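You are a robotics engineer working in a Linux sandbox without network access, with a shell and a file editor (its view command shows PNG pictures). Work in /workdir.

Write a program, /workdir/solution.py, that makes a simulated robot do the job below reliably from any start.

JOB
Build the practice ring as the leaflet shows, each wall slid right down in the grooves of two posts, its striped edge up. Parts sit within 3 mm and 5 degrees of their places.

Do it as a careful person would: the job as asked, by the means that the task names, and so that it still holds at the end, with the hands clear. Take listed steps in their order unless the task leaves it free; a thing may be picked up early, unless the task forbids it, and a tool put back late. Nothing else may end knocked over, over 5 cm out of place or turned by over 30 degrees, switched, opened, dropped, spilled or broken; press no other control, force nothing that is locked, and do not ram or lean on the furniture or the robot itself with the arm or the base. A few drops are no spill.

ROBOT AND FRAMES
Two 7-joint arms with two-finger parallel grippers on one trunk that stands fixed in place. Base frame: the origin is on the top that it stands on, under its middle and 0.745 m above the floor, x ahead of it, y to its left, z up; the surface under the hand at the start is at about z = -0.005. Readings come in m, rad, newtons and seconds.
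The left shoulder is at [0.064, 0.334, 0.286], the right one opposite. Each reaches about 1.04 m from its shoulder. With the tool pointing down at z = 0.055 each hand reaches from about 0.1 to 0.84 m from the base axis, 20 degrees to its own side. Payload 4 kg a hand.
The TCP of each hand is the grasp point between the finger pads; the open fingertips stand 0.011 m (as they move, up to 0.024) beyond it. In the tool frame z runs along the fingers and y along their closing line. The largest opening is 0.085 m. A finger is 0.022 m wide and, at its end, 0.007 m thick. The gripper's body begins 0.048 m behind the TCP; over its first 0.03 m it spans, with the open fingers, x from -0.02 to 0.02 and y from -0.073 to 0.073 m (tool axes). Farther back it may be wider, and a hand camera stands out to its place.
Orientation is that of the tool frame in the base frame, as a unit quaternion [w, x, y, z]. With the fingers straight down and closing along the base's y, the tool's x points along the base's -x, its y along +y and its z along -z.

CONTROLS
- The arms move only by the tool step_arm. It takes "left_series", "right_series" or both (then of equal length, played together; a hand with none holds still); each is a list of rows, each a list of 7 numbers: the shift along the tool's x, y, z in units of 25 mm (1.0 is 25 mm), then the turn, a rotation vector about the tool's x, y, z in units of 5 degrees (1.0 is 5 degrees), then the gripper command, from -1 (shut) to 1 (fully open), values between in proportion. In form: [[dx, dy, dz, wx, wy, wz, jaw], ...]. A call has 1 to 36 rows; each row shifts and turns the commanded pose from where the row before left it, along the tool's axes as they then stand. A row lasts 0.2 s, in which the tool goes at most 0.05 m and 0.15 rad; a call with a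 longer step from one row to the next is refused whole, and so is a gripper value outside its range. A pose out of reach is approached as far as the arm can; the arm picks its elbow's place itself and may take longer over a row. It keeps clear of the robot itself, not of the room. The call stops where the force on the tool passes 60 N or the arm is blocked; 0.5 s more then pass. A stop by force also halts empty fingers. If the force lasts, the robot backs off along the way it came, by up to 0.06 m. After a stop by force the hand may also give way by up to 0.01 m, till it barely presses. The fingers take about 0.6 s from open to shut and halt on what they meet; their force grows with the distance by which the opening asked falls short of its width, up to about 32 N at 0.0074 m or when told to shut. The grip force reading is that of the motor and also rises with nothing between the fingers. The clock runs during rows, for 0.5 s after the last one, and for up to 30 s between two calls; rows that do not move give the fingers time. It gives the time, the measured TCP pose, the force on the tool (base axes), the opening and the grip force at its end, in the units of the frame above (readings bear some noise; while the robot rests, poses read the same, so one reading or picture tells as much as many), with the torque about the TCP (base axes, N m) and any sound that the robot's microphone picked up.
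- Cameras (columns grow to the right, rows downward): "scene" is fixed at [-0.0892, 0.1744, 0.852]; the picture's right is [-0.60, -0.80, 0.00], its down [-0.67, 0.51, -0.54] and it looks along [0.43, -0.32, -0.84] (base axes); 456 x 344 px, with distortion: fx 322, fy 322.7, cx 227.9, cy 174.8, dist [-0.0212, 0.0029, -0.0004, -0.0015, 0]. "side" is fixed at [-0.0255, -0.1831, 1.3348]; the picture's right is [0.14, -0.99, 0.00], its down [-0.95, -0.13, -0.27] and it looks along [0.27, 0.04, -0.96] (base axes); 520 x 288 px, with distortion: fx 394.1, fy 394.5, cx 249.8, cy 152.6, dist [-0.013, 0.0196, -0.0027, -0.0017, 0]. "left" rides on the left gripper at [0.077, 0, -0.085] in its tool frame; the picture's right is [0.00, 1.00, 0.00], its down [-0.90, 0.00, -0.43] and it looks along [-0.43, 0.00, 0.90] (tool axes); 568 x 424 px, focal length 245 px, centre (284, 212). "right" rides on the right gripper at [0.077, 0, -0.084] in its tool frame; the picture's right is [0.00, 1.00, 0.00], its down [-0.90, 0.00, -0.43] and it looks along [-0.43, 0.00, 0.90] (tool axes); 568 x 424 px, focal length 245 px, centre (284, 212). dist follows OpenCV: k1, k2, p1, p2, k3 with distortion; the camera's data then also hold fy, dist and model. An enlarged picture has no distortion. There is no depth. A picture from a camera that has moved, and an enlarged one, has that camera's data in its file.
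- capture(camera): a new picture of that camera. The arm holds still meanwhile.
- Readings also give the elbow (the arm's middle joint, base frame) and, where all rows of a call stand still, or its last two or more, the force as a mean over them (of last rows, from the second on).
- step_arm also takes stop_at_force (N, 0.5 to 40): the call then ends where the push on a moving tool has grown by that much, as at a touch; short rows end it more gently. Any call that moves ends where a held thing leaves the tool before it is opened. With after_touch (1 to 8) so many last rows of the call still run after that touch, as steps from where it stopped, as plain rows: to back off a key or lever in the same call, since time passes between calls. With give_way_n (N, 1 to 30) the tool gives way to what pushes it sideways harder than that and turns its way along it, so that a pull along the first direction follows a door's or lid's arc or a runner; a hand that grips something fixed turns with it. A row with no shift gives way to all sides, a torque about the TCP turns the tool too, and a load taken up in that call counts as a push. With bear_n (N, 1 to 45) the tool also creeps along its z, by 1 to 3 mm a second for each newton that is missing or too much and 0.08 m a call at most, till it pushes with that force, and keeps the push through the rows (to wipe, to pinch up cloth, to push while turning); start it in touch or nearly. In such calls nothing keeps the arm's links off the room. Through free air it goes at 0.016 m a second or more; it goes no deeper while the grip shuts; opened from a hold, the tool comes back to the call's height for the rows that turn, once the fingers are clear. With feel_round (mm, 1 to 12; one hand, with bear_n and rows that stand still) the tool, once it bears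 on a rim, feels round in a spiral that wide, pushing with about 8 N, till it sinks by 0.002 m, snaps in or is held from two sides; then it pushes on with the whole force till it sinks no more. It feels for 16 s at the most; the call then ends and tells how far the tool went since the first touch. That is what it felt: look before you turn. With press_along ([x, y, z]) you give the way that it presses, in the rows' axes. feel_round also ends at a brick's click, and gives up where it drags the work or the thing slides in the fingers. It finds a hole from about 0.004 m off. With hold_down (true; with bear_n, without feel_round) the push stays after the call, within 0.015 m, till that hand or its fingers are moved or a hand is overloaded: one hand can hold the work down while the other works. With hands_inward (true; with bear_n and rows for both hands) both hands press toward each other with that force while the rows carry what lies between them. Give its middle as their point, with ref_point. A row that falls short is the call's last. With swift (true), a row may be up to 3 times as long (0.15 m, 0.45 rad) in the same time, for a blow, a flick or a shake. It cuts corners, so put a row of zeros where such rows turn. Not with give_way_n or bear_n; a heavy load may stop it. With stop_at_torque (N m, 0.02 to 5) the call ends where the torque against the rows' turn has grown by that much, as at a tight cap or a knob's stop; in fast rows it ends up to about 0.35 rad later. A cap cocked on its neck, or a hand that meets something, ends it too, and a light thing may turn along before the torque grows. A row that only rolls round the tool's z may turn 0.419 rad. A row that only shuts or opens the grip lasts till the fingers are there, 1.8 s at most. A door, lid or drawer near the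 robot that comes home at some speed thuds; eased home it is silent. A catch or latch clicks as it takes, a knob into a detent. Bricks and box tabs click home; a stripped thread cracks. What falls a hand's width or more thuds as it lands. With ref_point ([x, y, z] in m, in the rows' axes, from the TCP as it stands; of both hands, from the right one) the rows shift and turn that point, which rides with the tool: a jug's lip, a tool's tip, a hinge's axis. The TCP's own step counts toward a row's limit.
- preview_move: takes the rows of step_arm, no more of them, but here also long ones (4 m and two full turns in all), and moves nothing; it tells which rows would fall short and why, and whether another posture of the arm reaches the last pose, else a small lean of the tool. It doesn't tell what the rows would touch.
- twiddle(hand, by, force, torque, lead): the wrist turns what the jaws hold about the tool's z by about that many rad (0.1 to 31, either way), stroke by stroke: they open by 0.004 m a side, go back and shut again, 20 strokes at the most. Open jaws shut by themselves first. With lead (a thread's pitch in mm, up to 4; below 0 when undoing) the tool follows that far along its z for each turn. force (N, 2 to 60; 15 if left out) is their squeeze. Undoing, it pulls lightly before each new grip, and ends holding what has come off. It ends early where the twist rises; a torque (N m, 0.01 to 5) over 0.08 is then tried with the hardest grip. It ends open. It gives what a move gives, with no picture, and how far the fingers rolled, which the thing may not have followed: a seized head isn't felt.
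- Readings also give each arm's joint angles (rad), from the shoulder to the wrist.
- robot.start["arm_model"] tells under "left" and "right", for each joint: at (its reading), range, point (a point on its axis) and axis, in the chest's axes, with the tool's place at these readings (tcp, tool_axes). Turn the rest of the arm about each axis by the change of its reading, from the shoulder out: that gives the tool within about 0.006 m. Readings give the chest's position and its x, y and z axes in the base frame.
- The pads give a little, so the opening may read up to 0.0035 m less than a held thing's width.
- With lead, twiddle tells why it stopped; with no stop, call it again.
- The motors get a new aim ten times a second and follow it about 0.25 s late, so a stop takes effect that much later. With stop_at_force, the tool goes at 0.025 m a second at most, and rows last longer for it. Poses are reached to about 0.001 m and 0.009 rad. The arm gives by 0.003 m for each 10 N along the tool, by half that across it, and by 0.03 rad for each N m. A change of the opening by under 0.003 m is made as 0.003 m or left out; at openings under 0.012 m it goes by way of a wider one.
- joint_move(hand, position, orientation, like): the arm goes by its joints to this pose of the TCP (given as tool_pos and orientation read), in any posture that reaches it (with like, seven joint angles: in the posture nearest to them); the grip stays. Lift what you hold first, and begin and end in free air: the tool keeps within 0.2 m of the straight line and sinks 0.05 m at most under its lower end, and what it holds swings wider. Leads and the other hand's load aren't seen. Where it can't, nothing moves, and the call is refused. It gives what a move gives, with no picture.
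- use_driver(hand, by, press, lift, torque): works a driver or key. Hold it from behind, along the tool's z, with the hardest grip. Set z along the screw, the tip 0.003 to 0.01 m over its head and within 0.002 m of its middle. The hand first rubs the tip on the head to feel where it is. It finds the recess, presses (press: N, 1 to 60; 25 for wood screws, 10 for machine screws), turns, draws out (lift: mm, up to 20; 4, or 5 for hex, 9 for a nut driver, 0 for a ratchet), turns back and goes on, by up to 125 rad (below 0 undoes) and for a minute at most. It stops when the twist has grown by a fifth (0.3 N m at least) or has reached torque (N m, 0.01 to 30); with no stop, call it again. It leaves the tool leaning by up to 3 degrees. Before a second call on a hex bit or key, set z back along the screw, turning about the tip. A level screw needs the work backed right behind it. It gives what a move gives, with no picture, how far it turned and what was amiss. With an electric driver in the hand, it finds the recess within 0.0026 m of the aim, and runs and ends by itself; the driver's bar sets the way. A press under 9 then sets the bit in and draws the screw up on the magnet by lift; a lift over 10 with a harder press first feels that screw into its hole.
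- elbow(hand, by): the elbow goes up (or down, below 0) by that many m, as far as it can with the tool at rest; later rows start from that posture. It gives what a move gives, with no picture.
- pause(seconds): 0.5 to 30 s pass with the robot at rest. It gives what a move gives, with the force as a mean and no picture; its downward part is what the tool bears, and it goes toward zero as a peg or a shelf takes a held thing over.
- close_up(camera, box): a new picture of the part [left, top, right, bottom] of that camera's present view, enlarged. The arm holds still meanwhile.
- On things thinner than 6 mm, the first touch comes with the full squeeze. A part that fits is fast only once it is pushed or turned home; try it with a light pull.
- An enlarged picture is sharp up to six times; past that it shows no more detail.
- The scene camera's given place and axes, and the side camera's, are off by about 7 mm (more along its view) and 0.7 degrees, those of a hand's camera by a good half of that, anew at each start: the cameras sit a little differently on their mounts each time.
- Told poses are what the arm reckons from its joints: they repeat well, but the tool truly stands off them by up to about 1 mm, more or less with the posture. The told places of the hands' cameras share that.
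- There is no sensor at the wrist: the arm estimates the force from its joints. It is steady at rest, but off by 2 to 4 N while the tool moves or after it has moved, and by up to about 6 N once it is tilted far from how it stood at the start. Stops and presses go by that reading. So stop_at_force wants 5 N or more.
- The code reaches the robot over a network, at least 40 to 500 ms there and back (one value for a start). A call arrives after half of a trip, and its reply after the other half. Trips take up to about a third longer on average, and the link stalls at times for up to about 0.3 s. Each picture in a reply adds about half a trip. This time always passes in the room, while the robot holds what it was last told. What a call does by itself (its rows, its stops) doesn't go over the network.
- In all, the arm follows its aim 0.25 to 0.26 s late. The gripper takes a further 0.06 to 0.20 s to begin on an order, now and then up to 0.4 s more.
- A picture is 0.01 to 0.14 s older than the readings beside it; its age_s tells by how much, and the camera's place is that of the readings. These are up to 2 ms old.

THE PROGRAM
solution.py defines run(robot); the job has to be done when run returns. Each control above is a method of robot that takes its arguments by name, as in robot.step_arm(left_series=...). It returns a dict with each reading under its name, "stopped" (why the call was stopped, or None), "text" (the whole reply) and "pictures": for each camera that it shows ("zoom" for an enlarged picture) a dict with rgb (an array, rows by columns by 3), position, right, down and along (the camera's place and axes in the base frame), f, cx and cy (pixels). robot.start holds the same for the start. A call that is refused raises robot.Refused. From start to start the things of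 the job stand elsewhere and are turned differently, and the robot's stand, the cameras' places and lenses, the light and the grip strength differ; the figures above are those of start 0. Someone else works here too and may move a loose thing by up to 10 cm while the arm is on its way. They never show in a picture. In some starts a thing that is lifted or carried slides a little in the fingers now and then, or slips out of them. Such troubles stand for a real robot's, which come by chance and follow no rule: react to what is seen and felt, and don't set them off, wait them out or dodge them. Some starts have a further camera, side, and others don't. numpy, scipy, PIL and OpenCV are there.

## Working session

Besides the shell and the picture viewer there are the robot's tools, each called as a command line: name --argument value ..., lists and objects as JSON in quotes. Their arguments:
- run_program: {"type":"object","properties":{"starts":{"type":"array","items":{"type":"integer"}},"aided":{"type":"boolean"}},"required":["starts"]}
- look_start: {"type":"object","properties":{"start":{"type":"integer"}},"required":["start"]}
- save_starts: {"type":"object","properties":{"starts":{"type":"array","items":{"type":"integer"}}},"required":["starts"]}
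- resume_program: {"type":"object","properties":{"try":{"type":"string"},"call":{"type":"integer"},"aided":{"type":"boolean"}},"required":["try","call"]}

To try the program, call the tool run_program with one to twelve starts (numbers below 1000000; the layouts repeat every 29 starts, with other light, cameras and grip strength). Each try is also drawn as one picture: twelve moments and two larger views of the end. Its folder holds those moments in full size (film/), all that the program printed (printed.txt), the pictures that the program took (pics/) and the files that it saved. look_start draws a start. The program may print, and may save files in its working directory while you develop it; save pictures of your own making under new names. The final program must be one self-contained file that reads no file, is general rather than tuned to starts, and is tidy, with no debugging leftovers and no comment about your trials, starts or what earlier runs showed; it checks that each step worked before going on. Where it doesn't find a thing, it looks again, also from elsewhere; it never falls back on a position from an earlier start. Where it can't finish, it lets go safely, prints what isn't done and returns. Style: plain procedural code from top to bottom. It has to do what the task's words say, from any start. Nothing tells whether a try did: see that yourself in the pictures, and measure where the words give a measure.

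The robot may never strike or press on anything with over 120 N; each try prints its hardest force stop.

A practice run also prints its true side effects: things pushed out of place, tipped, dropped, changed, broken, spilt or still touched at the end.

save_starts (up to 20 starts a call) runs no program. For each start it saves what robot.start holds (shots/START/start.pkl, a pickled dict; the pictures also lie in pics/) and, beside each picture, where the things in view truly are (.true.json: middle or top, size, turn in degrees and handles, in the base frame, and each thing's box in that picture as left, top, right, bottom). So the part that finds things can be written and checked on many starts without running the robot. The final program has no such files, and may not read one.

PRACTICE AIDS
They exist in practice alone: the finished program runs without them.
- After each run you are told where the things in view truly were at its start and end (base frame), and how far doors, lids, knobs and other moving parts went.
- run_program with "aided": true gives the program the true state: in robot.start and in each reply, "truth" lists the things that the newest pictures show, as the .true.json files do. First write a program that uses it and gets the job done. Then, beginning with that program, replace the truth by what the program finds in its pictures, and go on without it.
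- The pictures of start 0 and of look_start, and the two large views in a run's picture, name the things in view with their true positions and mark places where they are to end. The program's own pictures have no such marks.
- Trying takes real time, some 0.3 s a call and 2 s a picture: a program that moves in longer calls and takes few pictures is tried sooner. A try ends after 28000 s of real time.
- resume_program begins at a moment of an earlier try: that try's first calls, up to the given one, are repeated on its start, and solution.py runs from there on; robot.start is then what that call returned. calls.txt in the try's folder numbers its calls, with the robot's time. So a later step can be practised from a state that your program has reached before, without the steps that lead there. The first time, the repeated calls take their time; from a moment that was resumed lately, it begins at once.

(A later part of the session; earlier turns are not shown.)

```bash
cd /workdir && cat src/30_vision.py src/40_board.py
```

```text
# ---------------------------------------------------------------- pictures

def box_corners(half, middle=(0, 0, 0)):
    return np.array(list(itertools.product((-1, 1), repeat=3))) * half + middle


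def fingertip(opening):
    """How far the fingertips stand beyond the TCP."""
    return np.sqrt(0.057 ** 2 - (opening / 2 - 0.006) ** 2) - 0.033


def finger_boxes(opening):
    """The fingers and their links as (middle, half size) in the tool frame."""
    tip, inner = fingertip(opening), opening / 2
    boxes = [((0, 0, -0.063), (0.02, 0.073, 0.015))]
    for width, outer, near, far in ((0.011, inner + 0.008, tip - 0.012, tip),
                                    (0.011, inner + 0.016, tip - 0.037, tip - 0.012),
                                    (0.02, min(inner + 0.04, 0.075), tip - 0.052, tip - 0.037),
                                    (0.02, min(inner + 0.06, 0.08), -0.05, tip - 0.052)):
        for side in (-1, 1):
            boxes.append(((0, side * (inner + outer) / 2, (near + far) / 2),
                          (width, (outer - inner) / 2, (far - near) / 2)))
    return boxes


def pixels(view, points):
    local = (np.asarray(points, float) - view["pose"][:3, 3]) @ view["pose"][:3, :3]
    return local[..., :2] / np.maximum(local[..., 2:], 0.002) * view["f"] + view["centre"]


def sample(image, where, outside=0.0):
    """The image's values at pixel places, which may come in an array of any shape."""
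    flat = np.clip(where.reshape(-1, 2), -9, 9999).astype(np.float32)
    grid = np.vstack([flat, np.zeros((-len(flat) % 512 or 512, 2), np.float32)]).reshape(-1, 512, 2)
    values = cv2.remap(image, grid, None, cv2.INTER_LINEAR, borderValue=(outside,) * 3)
    return values.reshape(-1, *image.shape[2:])[:len(flat)].reshape(where.shape[:-1] + image.shape[2:])


def silhouette(view, solids, grow=0.0):
    """A mask of the convex solids (arrays of corners), grown by an angle of view."""
    mask = np.zeros(view["rgb"].shape[:2], np.uint8)
    for corners in solids:
        hull = cv2.convexHull(np.clip(pixels(view, corners) * 16, -3e5, 3e5).round().astype(np.int32))
        cv2.fillConvexPoly(mask, hull, 1, shift=4)
        if grow:
            cv2.polylines(mask, [hull], True, 1, int(2 * grow * view["f"]) + 1, shift=4)
    return mask.astype(np.float32)


def hues(rgb):
    """Log ratios red to green and green to blue, and log brightness."""
    logs = np.log(np.asarray(rgb, np.float32) + 4)
    return np.stack([logs[..., 0] - logs[..., 1], logs[..., 1] - logs[..., 2], logs.mean(axis=-1)], -1)


def make_view(job, hand, picture):
    """A hand camera's picture with its corrected pose and a mask of what the fingers leave free."""
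    told = frame(picture["position"])
    axes = np.column_stack([picture["right"], picture["down"], picture["along"]])
    told[:3, :3] = Rotation.from_matrix(axes).as_matrix()
    view = {"hand": hand, "rgb": np.asarray(picture["rgb"], np.float32), "f": picture["f"],
            "centre": np.array([picture["cx"], picture["cy"]]) - 0.5,
            "told": told, "pose": told @ job["camera error"][hand], "tool": told @ inv(job["mount"][hand])}
    view["hues"] = hues(cv2.GaussianBlur(view["rgb"], (0, 0), 0.7)) - job["cast"][hand]
    fingers = [apply(view["tool"], box_corners(half, middle)) for middle, half in finger_boxes(opening_now(job, hand))]
    view["open"] = 1 - silhouette(view, fingers, 0.012 if hand in job["calibrated"] else 0.06)
    return view


def look(job, hand):
    return make_view(job, hand, job["robot"].capture(camera=hand)["pictures"][hand])


def look_closely(job, hand, points, margin=8):
    """An enlarged picture of the part of the hand's view that holds these points."""
    whole = dict(job["lens"][hand], pose=tool_now(job, hand) @ job["mount"][hand] @ job["camera error"][hand])
    where = np.clip(pixels(whole, points), 0, PICTURE_SIZE)
    share = np.clip(np.max((np.ptp(where, axis=0) + 2 * margin) / PICTURE_SIZE), 1 / 6, 1)
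    if share > 0.85:
        return look(job, hand)
    size = share * PICTURE_SIZE
    corner = np.clip((where.min(axis=0) + where.max(axis=0) - size) / 2, 0, PICTURE_SIZE - size)
    box = [int(round(value)) for value in (*corner, *corner + size)]
    return make_view(job, hand, job["robot"].close_up(camera=hand, box=box)["pictures"]["zoom"])


def ramp(values, low, high):
    return np.clip((values - low) / (high - low), 0, 1)


def ground_grid(low, high, cell, height):
    """Points of a level grid, x down the rows and y along them."""
    x, y = np.meshgrid(np.arange(low[0], high[0], cell), np.arange(low[1], high[1], cell), indexing="ij")
    return np.dstack([x, y, np.full_like(x, height)])


# ---------------------------------------------------------------- fitting models to edges
# An edge model has a row for each sample: place, direction along, direction out, colour change.

def line_edge(start, end, out, inside, outside, spacing=2 * MM, trim=0.12):
    start, end = np.asarray(start, float), np.asarray(end, float)
    shares = np.linspace(trim, 1 - trim, max(3, int(norm(end - start) / spacing)))[:, None]
    rest = np.r_[unit(end - start), out, unit(np.subtract(outside, inside))]
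    return np.hstack([start + shares * (end - start), np.tile(rest, (len(shares), 1))])


def square_edges(middle, half, inside, outside, spacing=2 * MM):
    return np.vstack([line_edge(middle + half * (out - along), middle + half * (out + along), out, inside, outside, spacing)
                      for out, along in zip(SIDES, np.roll(SIDES, 1, axis=0))])


def arc_edge(middle, radius, angles, inside, outside):
    out = np.column_stack([np.cos(angles), np.sin(angles), 0 * angles])
    change = np.tile(unit(np.subtract(outside, inside)), (len(out), 1))
    return np.hstack([middle + radius * out, np.cross(UP, out), out, change])


def find_edges(view, pose, edges, reach):
    """Looks across each sample, up to reach pixels, for the colour change that it stands for."""
    where = pixels(view, apply(pose, edges[:, :3]))
    along = unit(pixels(view, apply(pose, edges[:, :3] + 1e-4 * edges[:, 3:6])) - where)
    across = along[:, ::-1] * [-1, 1]
    out = pixels(view, apply(pose, edges[:, :3] + 1e-4 * edges[:, 6:9])) - where
    across *= np.where(np.sum(across * out, axis=1) < 0, -1, 1)[:, None]
    steps = np.arange(-reach - 2, reach + 2.01, 0.5)
    lines = where[:, None] + across[:, None] * steps[:, None]
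    colours = sum(sample(view["rgb"], lines + k * along[:, None]) for k in (-1.5, 0, 1.5)) / 3
    slope = 2 * gaussian_filter1d(np.einsum("nsc,nc->ns", colours, edges[:, 9:]), 1.6, axis=1, order=1)
    best = np.argmax((slope * (1 - 0.3 * (steps / reach) ** 2))[:, 4:-4], axis=1) + 4
    before, peak, after = (slope[np.arange(len(best)), best + k] for k in (-1, 0, 1))
    offset = steps[best] + np.clip(0.25 * (before - after) / np.minimum(before - 2 * peak + after, -1e-6), -1, 1)
    seen = sample(view["open"], lines[:, ::3]).min(axis=1) > 0.99
    return where + across * offset[:, None], across, seen, seen & (peak > 3)


def fit_edges(views, pose, model, reaches, slack):
    """Refines a pose so that the model's edges meet the pictures'.

    model(view, pose) gives the edges, reaches are the search widths in turn, and slack says how
    far each of the six coordinates may be off. Returns the pose and the share of edges met.
    """
    change, met, count = np.zeros(6), 0, 0
    for reach in reaches:
        found, count = [], 0
        for view in views:
            now = pose @ from_vector(change * slack)
            edges = model(view, now)
            width = max(2.0, reach * view["f"] / norm(now[:3, 3] - view["pose"][:3, 3]))
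            where, across, seen, good = find_edges(view, now, edges, width)
            found.append((view, edges[good, :3], where[good], across[good] / (width / 5)))
            count += seen.sum()
        if sum(len(item[1]) for item in found) < 12:
            return pose, 0.0

        def misses(guess):
            moved = pose @ from_vector(guess * slack)
            return np.concatenate([np.sum((pixels(view, apply(moved, points)) - where) * across, axis=1)
                                   for view, points, where, across in found])

        for _ in range(8):
            miss = misses(change)
            slopes = np.column_stack([(misses(change + 1e-3 * axis) - miss) / 1e-3 for axis in np.eye(6)])
            weighted = slopes.T / (1 + miss ** 2) / 4
            change -= np.linalg.solve(weighted @ slopes + np.eye(6), weighted @ miss + change)
        met = np.sum(np.abs(misses(change)) < 2)
    return pose @ from_vector(change * slack), met / max(count, 40)
# ---------------------------------------------------------------- the board

def board_edges():
    """The edges of the board's print."""
    edges = [square_edges(np.array([x * 1.0024, y * 1.0024 - 0.0001, 0]), 0.0134, DARK, GREY) for x, y in SOCKETS]
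    edges += [square_edges(np.array([0, -0.0278, 0]), 0.02755, DARK, GREY),
              square_edges(np.array([0, -0.0278, 0]), 0.02392, RED, DARK),
              square_edges(np.array([-0.0613, -0.04915, 0]), 0.01876, BLUE, GREY),
              square_edges(np.zeros(3), BOARD_HALF - 0.05 * MM, GREY, WOOD, 8 * MM)]
    for x, y in np.sign(SOCKETS[1:]):
        corner = np.array([x, y, 0]) * 0.08897
        angles = np.arctan2(-y, -x) + np.linspace(-39, 39, 18) * DEG
        edges += [arc_edge(corner, 0.03318, angles, YELLOW, RED), arc_edge(corner, 0.03748, angles, RED, GREY),
                  line_edge(corner, corner - [0, 0.033 * y, 0], (x, 0, 0), YELLOW, GREY),
                  line_edge(corner, corner - [0.033 * x, 0, 0], (0, y, 0), YELLOW, GREY)]
    return np.vstack(edges)


def board_colours(points):
    """The colours of the board's print at points of its frame."""
    def square(middle, half):
        return np.abs(points[..., :2] - middle).max(axis=-1) < half

    colours = np.zeros(points.shape[:-1] + (3,), np.float32) + WOOD
    colours[square((0, 0), BOARD_HALF)] = GREY
    for socket in SOCKETS[1:]:
        distance = norm(points[..., :2] - 0.89 * np.array(socket), axis=-1)
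        colours[square((0, 0), 0.089) & (distance < 0.0375)] = RED
        colours[square((0, 0), 0.089) & (distance < 0.033)] = YELLOW
    for socket in SOCKETS:
        colours[square(socket, 0.0134)] = DARK
    colours[square((0, -0.028), 0.0275)] = DARK
    colours[square((0, -0.028), 0.024)] = RED
    colours[square((0, -0.028), 0.021) & (abs(abs(points[..., 0]) - abs(points[..., 1] + 0.028)) < 0.0035)] = GREY
    colours[square((-0.061, -0.049), 0.019)] = BLUE
    return colours


def spot_board(view, height):
    """The best match of the board's print anywhere in the view."""
    cell = 0.005
    grid = ground_grid(AREA_LOW, AREA_HIGH, cell, height)
    where = pixels(view, grid)
    seen = sample(view["open"], where)[..., None]
    weights = np.float32([1, 1, 0.4])
    plan = (sample(view["hues"], where) * seen + hues(GREY) * (1 - seen)) * weights
    plan = cv2.GaussianBlur(plan.astype(np.float32), (0, 0), 1)
    plan -= cv2.GaussianBlur(plan, (0, 0), 8)
    patch = ground_grid((-0.14, -0.14), (0.141, 0.141), cell, 0)
    best = (-1, None)
    for yaw in np.arange(0, 360, 5) * DEG:
        print_ = cv2.GaussianBlur(hues(board_colours(apply(frame(yaw=-yaw), patch))) * weights, (0, 0), 1)
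        print_ -= cv2.GaussianBlur(print_, (0, 0), 8)
        energy = cv2.matchTemplate(plan ** 2, np.ones_like(print_), cv2.TM_CCORR)
        match = cv2.matchTemplate(plan, print_, cv2.TM_CCORR) / (energy + np.sum(print_ ** 2))
        row, column = np.unravel_index(match.argmax(), match.shape)
        if match[row, column] > best[0]:
            best = (match[row, column], frame(grid[row + len(patch) // 2, column + len(patch) // 2], yaw))
    return best[1]


def fit_board(view, guess, rough=False, lean=0.01):
    """The board's pose in one view, or None where its print doesn't match."""
    edges = board_edges()
    reaches = np.array([9, 6, 4, 2, 1, 0.7] if rough else [2.5, 1.2, 0.7]) * MM
    pose, share = fit_edges([view], guess, lambda *_: edges, reaches, np.array([0.01, 0.01, 0.005, lean, lean, 0.05]))
    job_debug["board share"] = share  #DBG
    return pose if share > 0.5 else None


def calibrate_on_board(views, boards):
    """The camera's mounting error and the board's pose that make the views agree."""
    in_camera = [inv(view["pose"]) @ board for view, board in zip(views, boards)]
    level = frame(boards[-1][:3, 3], yaw_of(boards[-1]))

    def misses(guess):
        board, error = level @ from_vector(guess[:6]), from_vector(guess[6:])
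        each = [to_vector(inv(board) @ view["told"] @ error @ seen) / [2e-4, 2e-4, 3e-4, 1.2e-3, 1.2e-3, 6e-4]
                for view, seen in zip(views, in_camera)]
        return np.concatenate(each + [guess[3:5] / 0.003, guess[6:9] / 0.004, guess[9:] / 0.008])

    best = least_squares(misses, np.zeros(12), x_scale=1e-3)
    return from_vector(best.x[6:]), level @ from_vector(best.x[:6]), np.abs(best.fun[:-8]).max()


def colour_cast(views, board):
    """How this camera's hues differ from the typical ones, judged by the board's grey."""
    points = ground_grid((-0.12, -0.12), (0.12, 0.12), 0.006, 0).reshape(-1, 3)
    points = apply(board, points[np.all(board_colours(points) == GREY, axis=1)])
    values = [hues(sample(view["rgb"], pixels(view, points)))[sample(view["open"], pixels(view, points)) > 0.99]
              for view in views]
    return np.median(np.vstack(values), axis=0) - hues(GREY)
```

```bash
cd /workdir && cat src/50_find.py; ls src; cat collect1.py dev.py
```

```text
# ---------------------------------------------------------------- finding the parts

def table_height(job):
    return job["board"][2, 3] - BOARD_THICK


def on_board(job, points):
    return np.abs(apply(inv(job["board"]), points)[..., :2]).max(axis=-1) < BOARD_HALF


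def colour_mask(view, name):
    """How well each pixel has the named colour, from 0 to 1."""
    red, yellow, light = np.moveaxis(view["hues"], -1, 0)
    if name == "red":
        return ramp(red - 0.5 * np.maximum(yellow, 0.1), 0.3, 0.5)
    if name == "green":
        return ramp(-red, 0.12, 0.22) * ramp(yellow, 0.02, 0.12)
    if name == "blue":
        return ramp(-red, 0.03, 0.1) * ramp(-yellow, -0.05, 0.03)
    if name == "yellow":
        return ramp(yellow, 0.42, 0.52) * ramp(-red, -0.36, -0.28) * ramp(light, 3.9, 4.3)
    if name == "white":
        return ramp(-abs(yellow - 0.1), -0.12, -0.06) * ramp(-abs(red - 0.06), -0.14, -0.07) * ramp(light, 4.2, 5.1)
    return ramp(-light, -4.35, -4.0)


def plan_view(views, grid, name):
    """The colour's share at each grid point over the views that see it, and how many do."""
    total, count = 0, 0
    for view in views:
        both = sample(np.dstack([colour_mask(view, name) * view["open"], view["open"]]), pixels(view, grid))
        total, count = total + both[..., 0], count + both[..., 1]
    return total / np.maximum(count, 1), count


def ring_mean(plan, cell, inner, outer):
    steps = np.arange(-int(outer / cell), int(outer / cell) + 1) * cell
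    radius = np.hypot(*np.meshgrid(steps, steps))
    ring = ((radius >= inner) & (radius <= outer)).astype(np.float32)
    return cv2.filter2D(plan, -1, ring / ring.sum())


def peaks(score, grid, least, apart):
    """Rows and columns of the best scores, best first."""
    score, found = score.copy(), []
    while score.max() > least and len(found) < 8:
        found.append(np.unravel_index(score.argmax(), score.shape))
        score[norm(grid[..., :2] - grid[found[-1]][:2], axis=-1) < apart] = 0
    return found


def spot_parts(job, views, kind, low=AREA_LOW, high=AREA_HIGH):
    """Rough poses of the lids, tyres or standing posts that the views agree on, best first."""
    cell = 0.003 if kind == "post" else 0.002
    grid = ground_grid(low, high, cell, table_height(job) + HALF[kind][2])
    grid[..., 2] += BOARD_THICK * on_board(job, grid)
    top = grid + HALF[kind][2] * UP
    if kind == "lid":
        (green, count), (blue, _) = plan_view(views, top, "green"), plan_view(views, top, "blue")
        score = np.minimum(ring_mean(green, cell, 0, 0.009), ring_mean(blue, cell, 0.015, 0.019))
        score -= ring_mean(blue, cell, 0.031, 0.035)
    elif kind == "tyre":
        (yellow, count), (dark, _) = plan_view(views, top, "yellow"), plan_view(views, top, "dark")
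        score = np.minimum(ring_mean(yellow, cell, 0.008, 0.014), 0.2 + ring_mean(dark, cell, 0, 0.004))
        score -= ring_mean(yellow, cell, 0.025, 0.029)
    else:
        levels = [plan_view(views, grid + height * UP, "red") for height in np.linspace(-0.03, 0.035, 5)]
        count = np.min([level[1] for level in levels], axis=0)
        score = np.min([ring_mean(level[0], cell, 0, 0.009) for level in levels], axis=0)
        score -= 0.5 * np.min([ring_mean(level[0], cell, 0.018, 0.024) for level in levels], axis=0)
    job_debug["scores"] = [round(float(score[at]), 2) for at in peaks(score * (count > 1.5), grid, 0.3, 0.02)]  #DBG
    return [frame(grid[at]) for at in peaks(score * (count > 1.5), grid, 0.55, 0.02)]


def spot_walls(job, views, low=AREA_LOW, high=AREA_HIGH):
    """Rough poses of the walls that stand in the holder, found by their bright top edges."""
    cell = 0.002
    grid = ground_grid(low, high, cell, table_height(job) + HOLDER_FLOOR + 2 * HALF["wall"][2])
    white, count = plan_view(views, grid, "white")
    white = cv2.morphologyEx(white, cv2.MORPH_TOPHAT, np.ones((7, 7), np.uint8))
    patch = ground_grid((-0.11, -0.11), (0.111, 0.111), cell, 0)
    score, yaws = np.zeros_like(white), np.zeros_like(white)
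    for yaw in np.arange(0, 180, 1.5) * DEG:
        along, across = np.moveaxis(abs(apply(frame(yaw=-yaw), patch))[..., :2], -1, 0)
        strip = ramp(-across, -0.003, -0.001) * np.where(along < HALF["wall"][0], 1.0, -1.0 * (along < 0.108))
        flanks = (abs(across - 0.008) < 0.002) & (along < HALF["wall"][0])
        match = cv2.filter2D(white, -1, strip / strip[strip > 0].sum() - flanks / flanks.sum())
        yaws[match > score] = yaw
        score = np.maximum(score, match)
    walls = []
    job_debug["scores"] = []  #DBG
    while score.max() > 0.25 and len(walls) < 4:
        job_debug["scores"].append(round(float(score.max()), 2))  #DBG
        at = np.unravel_index(score.argmax(), score.shape)
        walls.append(frame(grid[at] - HALF["wall"][2] * UP, float(yaws[at])))
        score[np.all(abs(apply(inv(walls[-1]), grid))[..., :2] < (0.19, 0.02), axis=-1)] = 0
    job_debug["scores"].append(round(float(score.max()), 2))  #DBG
    return walls


# ---------------------------------------------------------------- what stands in the way

def solid_of(part):
    return apply(part["pose"], box_corners(HALF[part["kind"]]))


def table_hues(job, views):
    """The table's hues, taken from a band around the board."""
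    ring = ground_grid((-0.2, -0.2), (0.2, 0.2), 0.01, -BOARD_THICK).reshape(-1, 3)
    ring = apply(job["board"], ring[np.abs(ring[:, :2]).max(axis=1) > 0.14])
    return np.median(np.vstack([sample(view["hues"], pixels(view, ring))[sample(view["open"], pixels(view, ring)) > 0.99]
                                for view in views]), axis=0)


def update_map(job, views):
    """Clears the space through which the views see the table or the kit. The rest is clutter."""
    grid = ground_grid(AREA_LOW, AREA_HIGH, MAP_CELL, table_height(job))
    known = [solid_of(part) for part in job["parts"]]
    known += [apply(pose, box_corners(half)) for pose, half, _ in kit_boxes(job, job["parts"])]
    for view in views:
        off = view["hues"] - job["table hues"]
        table = (abs(off[..., 0] - 0.03) < 0.09) & (abs(off[..., 1] - 0.06) < 0.125)
        table = cv2.morphologyEx(table.astype(np.uint8), cv2.MORPH_OPEN, np.ones((3, 3), np.uint8))
        _, labels, stats, _ = cv2.connectedComponentsWithStats(table)
        table = (table > 0) & (stats[labels, cv2.CC_STAT_AREA] > 500)
        clear = np.maximum(table, silhouette(view, known, 0.012)) * view["open"]
        job["looked at"] |= sample(view["open"], pixels(view, grid)) > 0.5
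        for level, height in enumerate(MAP_LEVELS):
            unsure = job["clutter"] > level
            through = sample(clear, pixels(view, grid[unsure] + height * UP)) > 0.5
            job["clutter"][unsure] = np.where(through, level, job["clutter"][unsure])
    clutter = cv2.morphologyEx(job["clutter"] * job["looked at"], cv2.MORPH_OPEN, np.ones((3, 3), np.uint8))
    job["room"] = np.array([cv2.distanceTransform((clutter <= level).astype(np.uint8), cv2.DIST_L2, 5)
                            - cv2.distanceTransform((clutter > level).astype(np.uint8), cv2.DIST_L2, 5)
                            for level in range(len(MAP_LEVELS) + 1)]).clip(-99, 99) * MAP_CELL


def kit_boxes(job, skip=()):
    """The board, the peg, the holder and the parts as (pose, half size, rounding)."""
    boxes = [(job["board"] @ shift(z=-BOARD_THICK / 2), (BOARD_HALF, BOARD_HALF, BOARD_THICK / 2), 0),
             (job["board"] @ shift(*PEG, PEG_HEIGHT / 2), (0.005, 0.005, PEG_HEIGHT / 2), 0)]
    boxes += [(slot @ shift(z=-0.027), (0.06, 0.022, 0.013), 0) for slot in job["holder"]]
    return boxes + [(part["pose"], HALF[part["kind"]], 0) for part in job["parts"]
                    if not any(part is other for other in skip)]


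def robot_boxes():
    """The arms' feet and the mast between them."""
    boxes = [(shift(z=0.02), (0, 0, 0.03), 0.055), (shift(-0.02, 0, 0.098), (0.09, 0.027, 0.014), 0),
             (shift(-0.095, 0, 0.45) @ turn(y=-15.5 * DEG), (0, 0, 0.36), 0.024)]
    for x, y, z in SHOULDER.values():
        boxes += [(shift(x, y), (0.055, 0.055, 0.008), 0), (shift(x, y, 0.1), (0, 0, 0.12), 0.048),
                  (shift(x, y, z), (0, 0, 0.02), 0.072)]
    return boxes


def box_distance(boxes, points):
    """The least distance from the points to the boxes, below zero inside one."""
    least, middle = 1.0, points.mean(axis=0)
    spread = norm(points - middle, axis=1).max()
    for pose, half, rounding in boxes:
        if norm(np.maximum(abs((middle - pose[:3, 3]) @ pose[:3, :3]) - half, 0)) - rounding - spread < min(least, 0.04):
            beyond = abs((points - pose[:3, 3]) @ pose[:3, :3]) - half
            least = min(least, np.min(norm(np.maximum(beyond, 0), axis=1) + np.minimum(beyond.max(axis=1), 0)) - rounding)
    return least


def clutter_distance(job, points):
    """The least level distance from the points to the mapped clutter."""
    level = np.searchsorted(MAP_LEVELS[1:], points[:, 2] - table_height(job))
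    level[points[:, 2] - table_height(job) > MAP_LEVELS[-1]] = len(MAP_LEVELS)
    cells = np.clip(((points[:, :2] - AREA_LOW) / MAP_CELL).round().astype(int), 0, np.array(job["clutter"].shape) - 1)
    return job["room"][level, cells[:, 0], cells[:, 1]].min()
00_head.py
05_dbg.py
10_geom.py
20_motion.py
30_vision.py
40_board.py
50_find.py
def run(robot):
    job={"robot":robot,"reading":robot.start,"opening":{h:FULL_OPENING for h in HANDS}}
    job["aim"]={h:tool_now(job,h) for h in HANDS}
    B=[t for t in robot.start['truth'] if 'board' in t['name']][0]['centre']
    park={}
    def mv(h,g,pic=True):
        w=way_to(job,h,g); ok=can_follow(job,h,w)
        if ok: ok=follow(job,h,w,rest=2)
        else: ok='no'
        print(h,g[:3,3].round(2),ok,job['reading'][h+'_joint angles'],round(wrist_roll(h,g),2),file=LOG)
        if pic and ok==True: robot.capture(camera=h)
    LOG=open('log.txt','w')
    for h in HANDS:
        a=job["aim"][h]; o=a[:3,3]-SHOULDER[h]; az=np.arctan2(o[1],o[0])
        follow(job,h,glide(a,shift(z=0.42-a[2,3])@a))
        park[h]=frame(SHOULDER[h]*[1,1,0],az)@tool_down((0.36,0,0.70),np.pi,45*DEG)
        mv(h,park[h])
    for h in HANDS:
        o=np.array(B)-SHOULDER[h]; az=np.arctan2(o[1],o[0])
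        if norm(o[:2])>0.62: continue
        for roll,pitch,d,side in [(-130,0,0.30,0),(-65,20,0.34,0.04),(0,5,0.42,0),(65,-10,0.28,-0.04),(130,12,0.32,0)]:
            T=tool_down((0,0,0),az+np.pi+roll*DEG,pitch*DEG)
            T[:3,3]=B-apply(T,np.array([0.077,side,-0.086])+d*unit([-0.17,0,1]))
            mv(h,T)
        if h=='left':
            mv(h,tool_down((0.25,0.2,0.40),np.pi/2))
            mv(h,tool_down((0.2,0.17,0.40),np.pi))
        mv(h,park[h],False)
    LOG.close()
import json,glob,cv2,numpy as np
np.set_printoptions(suppress=True,linewidth=200,precision=4)
def load(f):
    f=glob.glob(f.replace('.png','')+'.png')[0]
    p=json.load(open(f[:-4]+'.json'))
    for k in ('position','right','down','along'): p[k]=np.array(p[k])
    p['rgb']=cv2.imread(f)[:,:,::-1].copy(); p['file']=f
    return p
import lib
from lib import *
def fakejob(w=0.085):
    a=np.arctan2(0.4302,0.9027);M=frame((0.0773,0,-0.0858));M[:3,:3]=np.array([[0,1,0],[-np.cos(a),0,-np.sin(a)],[-np.sin(a),0,np.cos(a)]]).T
    return {'mount':{h:M for h in HANDS},'camera error':{h:np.eye(4) for h in HANDS},'cast':{h:np.zeros(3,np.float32) for h in HANDS},'calibrated':set(),'reading':{h+'_grip_width':w for h in HANDS}}
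from lay import truth
def tpose(t): return frame(t['centre'],t['yaw']*DEG)
def bgr(v): return np.clip(v['rgb'][:,:,::-1],0,255).astype(np.uint8).copy()
def grid(ims,cols,f,sc=1):
    ims=list(ims)
    while len(ims)%cols: ims.append(np.zeros_like(ims[0]))
    im=np.vstack([np.hstack(ims[i:i+cols]) for i in range(0,len(ims),cols)])
    cv2.imwrite(f,cv2.resize(im,None,fx=sc,fy=sc,interpolation=cv2.INTER_AREA))
```

```bash
cd /workdir && cat lay.py mont.py t3.py t4.py; head -60 summ.txt; ls runs runs/004_start9/pics
```

```text
import json,pickle,glob,cv2,numpy as np
def truth(s):
    T={}
    for f in glob.glob(f'shots/{s}/pics/*.true.json'):
        for t in json.load(open(f))['things']:
            T[(t['name'],tuple(t['centre']))]=t
    return list(T.values())
if __name__=='__main__':
  ims=[]
  for s in range(30):
    im=np.full((260,380,3),255,np.uint8)
    if s<29:
      d=pickle.load(open(f'shots/{s}/start.pkl','rb'))
      P=lambda x,y:(int(170-y*240),int(220-x*240))
      for t in truth(s):
        a=np.radians(t['yaw']);R=np.array([[np.cos(a),-np.sin(a)],[np.sin(a),np.cos(a)]])
        pts=[np.array(t['centre'][:2])+R@(np.array(t['size'][:2])*q/2) for q in [(1,1),(1,-1),(-1,-1),(-1,1)]]
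        col={'corner post':(0,0,255),'pit lid':(255,100,0),'small yellow tyre':(0,190,220),'leaflet':(0,150,0)}.get(t['name'],(90,90,90))
        cv2.polylines(im,[np.array([P(*p) for p in pts])],True,col,1)
      for c in [(0.06,0.33),(0.06,-0.33),(0,0)]: cv2.circle(im,P(*c),12,(0,0,0),-1)
      for h in ['left','right']: cv2.drawMarker(im,P(*d[h+'_tool_pos'][:2]),(255,0,255),0,10)
      cv2.putText(im,str(s),(5,20),0,0.6,(0,0,0),1)
    cv2.rectangle(im,(0,0),(379,259),(200,200,200))
    ims.append(im)
  cv2.imwrite('v/lay.png',np.vstack([np.hstack(ims[i:i+5]) for i in range(0,30,5)]))
import sys,cv2,numpy as np
# usage: mont.py out cols [rot] files...
out,cols=sys.argv[1],int(sys.argv[2]); fs=sys.argv[3:]
rot=fs[0]=='rot'
if rot: fs=fs[1:]
sc=1
if fs[0].startswith('x'): sc=float(fs[0][1:]); fs=fs[1:]
ims=[]
for f in fs:
    im=cv2.resize(cv2.imread(f),(int(568*sc),int(424*sc)),interpolation=cv2.INTER_AREA)
    if rot: im=im[::-1,::-1].copy()
    cv2.putText(im,f.split('/')[-1][:-4],(3,14),0,0.5,(0,255,0),1); ims.append(im)
while len(ims)%cols: ims.append(np.zeros_like(ims[0]))
cv2.imwrite(out,np.vstack([np.hstack(ims[i:i+cols]) for i in range(0,len(ims),cols)]))
from dev import *
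ims=[]
for f,ax in (('shots/16/pics/000_scene',0),('shots/15/pics/000_scene',0),('shots/18/pics/000_scene',0),('shots/1/pics/000_scene',0),('runs/008_start1/pics/021_left',0),('runs/008_start1/pics/024_left',1)):
    p=load(f);v=make_view(fakejob(),'left',p);print(p['position'])
    X,Z=np.meshgrid(np.arange(-.2,.1,.001),np.arange(.4,-.05,-.001))
    P=np.dstack([X,0*X,Z]) if ax==0 else np.dstack([0*X,X+.05,Z])
    im=np.clip(sample(v['rgb'],pixels(v,P))[:,:,::-1]*1.6,0,255).astype(np.uint8).copy()
    for x in range(0,300,50):
        for z in range(0,450,50): cv2.drawMarker(im,(x,z),(0,0,255) if (x,z)==(200-50*ax,400) else (0,255,0),0,7)
    ims.append(im)
grid(ims,6,'v/a.png')
import pickle
for s in (4,7,9): print(pickle.load(open(f'shots/{s}/start.pkl','rb'))['pictures']['scene']['position'])
from dev import *
import pickle,time
D=pickle.load(open('D1.pkl','rb'));ims=[]
for s,(job,fs) in D.items():
    T=truth(s);vs=[make_view(job,h,load(f)) for h,f in fs];job['parts']=[];t0=time.time()
    for kind,n in (('lid','pit lid'),('tyre','small yellow tyre'),('post','corner post'),('wall','ring wall')):
        ps=spot_parts(job,vs,kind) if kind!='wall' else spot_walls(job,vs)
        print(s,kind,lib.job_debug['scores'],[round(min(norm(p[:3,3]-t['centre']) for t in T if t['name']==n)*1000) for p in ps],round(time.time()-t0,1))
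        job['parts']+=[{'kind':kind,'pose':p} for p in ps]
    job['holder']=ps;job['table hues']=table_hues(job,vs)
    sh=ground_grid(AREA_LOW,AREA_HIGH,MAP_CELL,0).shape[:2];job['clutter']=np.full(sh,15,np.uint8);job['looked at']=np.zeros(sh,bool)
    update_map(job,vs);print(time.time()-t0)
    im=cv2.applyColorMap(job['clutter']*job['looked at']*17,cv2.COLORMAP_JET)
    for t in T: cv2.polylines(im,[cv2.convexHull(((apply(tpose(t),box_corners(np.array(t['size'])/2))[:,:2]-AREA_LOW)/MAP_CELL)[:,::-1].round().astype(np.int32))],True,(255,255,255))
    ims.append(cv2.resize(im[::-1,::-1],None,fx=1.8,fy=1.8,interpolation=0))
grid(ims,3,'v/a.png')
== 0 [0.3765, -0.0123, 0.2494] [0.4102, -0.4823, 0.2953] [0.0, -0.0, 0.2858] {'scene': ((344, 456), 322.0), 'right': ((424, 568), 245.3), 'left': ((424, 568), 245.3), 'side': ((288, 520), 394.1)}
   corner post [0.041, 0.093, 0.032] [0.02, 0.02, 0.074] 53.0 0 [-0.005, 0.069]
   corner post [0.14, 0.1, 0.032] [0.02, 0.02, 0.074] -128.0 0 [-0.005, 0.069]
   corner post [0.218, 0.038, 0.032] [0.02, 0.02, 0.074] -148.0 0 [-0.005, 0.069]
   corner post [0.219, 0.125, 0.032] [0.02, 0.02, 0.074] -2.0 0 [-0.005, 0.069]
   leaflet [0.617, -0.018, 0.128] [0.42, 0.193, 0.265] -75.0 0 [-0.005, 0.261]
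   pit lid [0.41, 0.17, 0.003] [0.044, 0.044, 0.016] -20.0 0 [-0.005, 0.011]
   practice ring board [0.383, -0.1, 0.015] [0.25, 0.25, 0.04] -73.0 0 [-0.005, 0.035]
   ring wall [0.463, -0.264, 0.035] [0.191, 0.004, 0.056] 1.0 0 [0.007, 0.063]
   ring wall [0.464, -0.3, 0.035] [0.191, 0.004, 0.056] 1.0 0 [0.007, 0.063]
   ring wall [0.465, -0.336, 0.035] [0.191, 0.004, 0.056] 1.0 0 [0.007, 0.063]
   ring wall [0.466, -0.372, 0.035] [0.191, 0.004, 0.056] 1.0 0 [0.007, 0.063]
   small yellow tyre [0.348, 0.109, 0.002] [0.032, 0.032, 0.014] 100.0 0 [-0.005, 0.009]
   steel thumb nut [0.302, 0.317, 0.002] [0.022, 0.022, 0.014] 105.0 0 [-0.005, 0.009]
   steel thumb nut [0.316, 0.264, 0.002] [0.022, 0.022, 0.014] 105.0 0 [-0.005, 0.009]
   wall holder [0.464, -0.318, 0.008] [0.15, 0.12, 0.026] -89.0 0 [-0.005, 0.021]
   white gear [0.245, 0.276, 0.003] [0.029, 0.029, 0.016] -75.0 0 [-0.005, 0.011]
== 1 [0.4445, 0.1174, 0.2627] [0.4565, -0.2946, 0.324] [0.0001, -0.0, 0.2859] {'scene': ((344, 456), 343.5), 'right': ((424, 568), 245.3), 'left': ((424, 568), 245.3), 'side': ((288, 520), 372.1)}
   corner post [-0.028, 0.27, 0.033] [0.02, 0.02, 0.074] 26.0 0 [-0.004, 0.07]
   corner post [0.061, 0.227, 0.033] [0.02, 0.02, 0.074] -116.0 0 [-0.004, 0.07]
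   corner post [0.165, 0.243, 0.033] [0.02, 0.02, 0.074] 167.0 0 [-0.004, 0.07]
   corner post [0.192, 0.352, 0.033] [0.02, 0.02, 0.074] -156.0 0 [-0.004, 0.07]
   leaflet [0.474, 0.126, 0.128] [0.42, 0.193, 0.265] -73.0 0 [-0.004, 0.261]
   pit lid [0.254, 0.308, 0.004] [0.044, 0.044, 0.016] -149.0 0 [-0.004, 0.012]
   practice ring board [0.223, 0.075, 0.016] [0.25, 0.25, 0.04] -78.0 0 [-0.004, 0.036]
   ring wall [0.261, -0.229, 0.036] [0.191, 0.004, 0.056] -10.0 0 [0.008, 0.064]
   ring wall [0.267, -0.193, 0.036] [0.191, 0.004, 0.056] -10.0 0 [0.008, 0.064]
   ring wall [0.273, -0.158, 0.036] [0.191, 0.004, 0.056] -10.0 0 [0.008, 0.064]
   ring wall [0.279, -0.123, 0.036] [0.191, 0.004, 0.056] -10.0 0 [0.008, 0.064]
   small yellow tyre [0.252, 0.403, 0.003] [0.032, 0.032, 0.014] 178.0 0 [-0.004, 0.01]
   wall holder [0.27, -0.176, 0.009] [0.15, 0.12, 0.026] -100.0 0 [-0.004, 0.022]
== 2 [0.4555, 0.0628, 0.2807] [0.4805, -0.3843, 0.3095] [0.0002, -0.0001, 0.2858] {'scene': ((344, 456), 310.1), 'right': ((424, 568), 245.3), 'left': ((424, 568), 245.3), 'side': ((288, 520), 394.1)}
   corner post [0.017, 0.215, 0.032] [0.02, 0.02, 0.074] -177.0 0 [-0.005, 0.069]
   corner post [0.023, 0.123, 0.032] [0.02, 0.02, 0.074] 66.0 0 [-0.005, 0.069]
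   corner post [0.072, 0.236, 0.032] [0.02, 0.02, 0.074] -177.0 0 [-0.005, 0.069]
   corner post [0.268, 0.205, 0.032] [0.02, 0.02, 0.074] -49.0 0 [-0.005, 0.069]
   leaflet [0.544, 0.015, 0.128] [0.42, 0.193, 0.265] -89.0 0 [-0.005, 0.261]
   pit lid [0.337, 0.21, 0.003] [0.044, 0.044, 0.016] -98.0 0 [-0.005, 0.011]
   practice ring board [0.285, 0.021, 0.015] [0.25, 0.25, 0.04] -99.0 0 [-0.005, 0.035]
   ring wall [0.309, -0.189, 0.035] [0.191, 0.004, 0.056] 22.0 0 [0.007, 0.063]
   ring wall [0.322, -0.223, 0.035] [0.191, 0.004, 0.056] 22.0 0 [0.007, 0.063]
   ring wall [0.336, -0.256, 0.035] [0.191, 0.004, 0.056] 22.0 0 [0.007, 0.063]
   ring wall [0.35, -0.289, 0.035] [0.191, 0.004, 0.056] 22.0 0 [0.007, 0.063]
   small yellow tyre [0.143, 0.285, 0.002] [0.032, 0.032, 0.014] -146.0 0 [-0.005, 0.009]
   steel thumb nut [0.32, 0.362, 0.002] [0.022, 0.022, 0.014] 91.0 0 [-0.005, 0.009]
   wall holder [0.329, -0.239, 0.008] [0.15, 0.12, 0.026] -68.0 0 [-0.005, 0.021]
== 3 [0.4525, -0.0814, 0.3118] [0.3633, -0.4907, 0.3419] [-0.0, -0.0, 0.2858] {'scene': ((344, 456), 306.8), 'right': ((424, 568), 245.3), 'left': ((424, 568), 245.3), 'side': ((288, 520), 394.1)}
   corner post [0.059, 0.184, 0.035] [0.02, 0.02, 0.074] 44.0 0 [-0.002, 0.072]
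   corner post [0.135, 0.094, 0.035] [0.02, 0.02, 0.074] -99.0 0 [-0.002, 0.072]
   corner post [0.164, 0.043, 0.035] [0.02, 0.02, 0.074] 173.0 0 [-0.002, 0.072]
   corner post [0.247, 0.078, 0.035] [0.02, 0.02, 0.074] 103.0 0 [-0.002, 0.072]
   leaflet [0.565, 0.022, 0.131] [0.42, 0.193, 0.265] -77.0 0 [-0.002, 0.263]
   pit lid [0.307, 0.108, 0.006] [0.044, 0.044, 0.016] -71.0 0 [-0.002, 0.014]
   practice ring board [0.288, -0.098, 0.018] [0.25, 0.25, 0.04] -74.0 0 [-0.002, 0.038]
   ring wall [0.354, -0.291, 0.038] [0.191, 0.004, 0.056] 24.0 0 [0.01, 0.066]
   ring wall [0.369, -0.323, 0.038] [0.191, 0.004, 0.056] 24.0 0 [0.01, 0.066]
   ring wall [0.384, -0.356, 0.038] [0.191, 0.004, 0.056] 24.0 0 [0.01, 0.066]
   ring wall [0.399, -0.389, 0.038] [0.191, 0.004, 0.056] 24.0 0 [0.01, 0.066]
   small yellow tyre [0.235, 0.197, 0.005] [0.032, 0.032, 0.014] 4.0 0 [-0.002, 0.012]
   wall holder [0.377, -0.34, 0.011] [0.15, 0.12, 0.026] -66.0 0 [-0.002, 0.024]
runs:
003_start9
004_start9
005_start9
006_start9
007_start9
008_start1
008_start18
008_start25
008_start4
008_start5
008_start6

runs/004_start9/pics:
000_left.json
000_left.png
000_right.json
000_right.png
000_scene.json
000_scene.png
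000_side.json
000_side.png
002_left.json
002_left.png
003_zoom.json
003_zoom.png
004_zoom.json
004_zoom.png
005_zoom.json
005_zoom.png
006_zoom.json
006_zoom.png
007_zoom.json
007_zoom.png
008_zoom.json
008_zoom.png
011_left.json
011_left.png
012_zoom.json
012_zoom.png
014_left.json
014_left.png
015_zoom.json
015_zoom.png
017_left.json
017_left.png
018_zoom.json
018_zoom.png
021_left.json
021_left.png
022_zoom.json
022_zoom.png
024_left.json
024_left.png
025_zoom.json
025_zoom.png
027_left.json
027_left.png
028_zoom.json
028_zoom.png
031_left.json
031_left.png
032_zoom.json
032_zoom.png
034_left.json
034_left.png
035_zoom.json
035_zoom.png
037_left.json
037_left.png
038_zoom.json
038_zoom.png
042_right.json
042_right.png
043_zoom.json
043_zoom.png
045_right.json
045_right.png
046_zoom.json
046_zoom.png
048_zoom.json
048_zoom.png
```

View /workdir/start0/pics/000_scene.png

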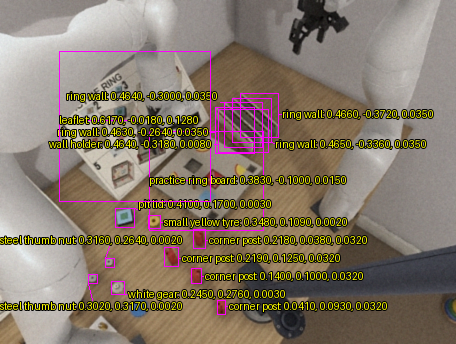

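```bash
cd /workdir && P=runs/004_start9/pics && python3 mont.py v/a.png 3 rot x0.9 $P/012_zoom.png $P/015_zoom.png $P/018_zoom.png $P/022_zoom.png $P/025_zoom.png $P/028_zoom.png $P/032_zoom.png $P/035_zoom.png $P/038_zoom.png && python3 mont.py v/b.png 3 rot x0.9 $P/042_right.png $P/043_zoom.png $P/045_right.png $P/046_zoom.png $P/048_zoom.png $P/027_left.png; ls runs/005_start9/pics runs/006_start9/pics runs/007_start9/pics | head -80
```

```text
runs/005_start9/pics:
000_left.json
000_left.png
000_right.json
000_right.png
000_scene.json
000_scene.png
000_side.json
000_side.png
068_left.json
068_left.png
069_zoom.json
069_zoom.png
072_left.json
072_left.png
073_zoom.json
073_zoom.png
075_left.json
075_left.png
076_zoom.json
076_zoom.png
078_left.json
078_left.png
079_zoom.json
079_zoom.png
082_left.json
082_left.png
083_zoom.json
083_zoom.png
085_left.json
085_left.png
086_zoom.json
086_zoom.png
088_left.json
088_left.png
089_zoom.json
089_zoom.png

runs/006_start9/pics:
000_left.json
000_left.png
000_right.json
000_right.png
000_scene.json
000_scene.png
000_side.json
000_side.png
003_left.json
003_left.png
060_left.json
060_left.png
062_left.json
062_left.png
064_left.json
064_left.png
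067_left.json
067_left.png
069_left.json
069_left.png
071_left.json
071_left.png
073_left.json
073_left.png
075_left.json
075_left.png
077_left.json
077_left.png
080_left.json
080_left.png
082_left.json
082_left.png
084_left.json
084_left.png
086_left.json
086_left.png
088_left.json
088_left.png
090_left.json
090_left.png
093_left.json
```

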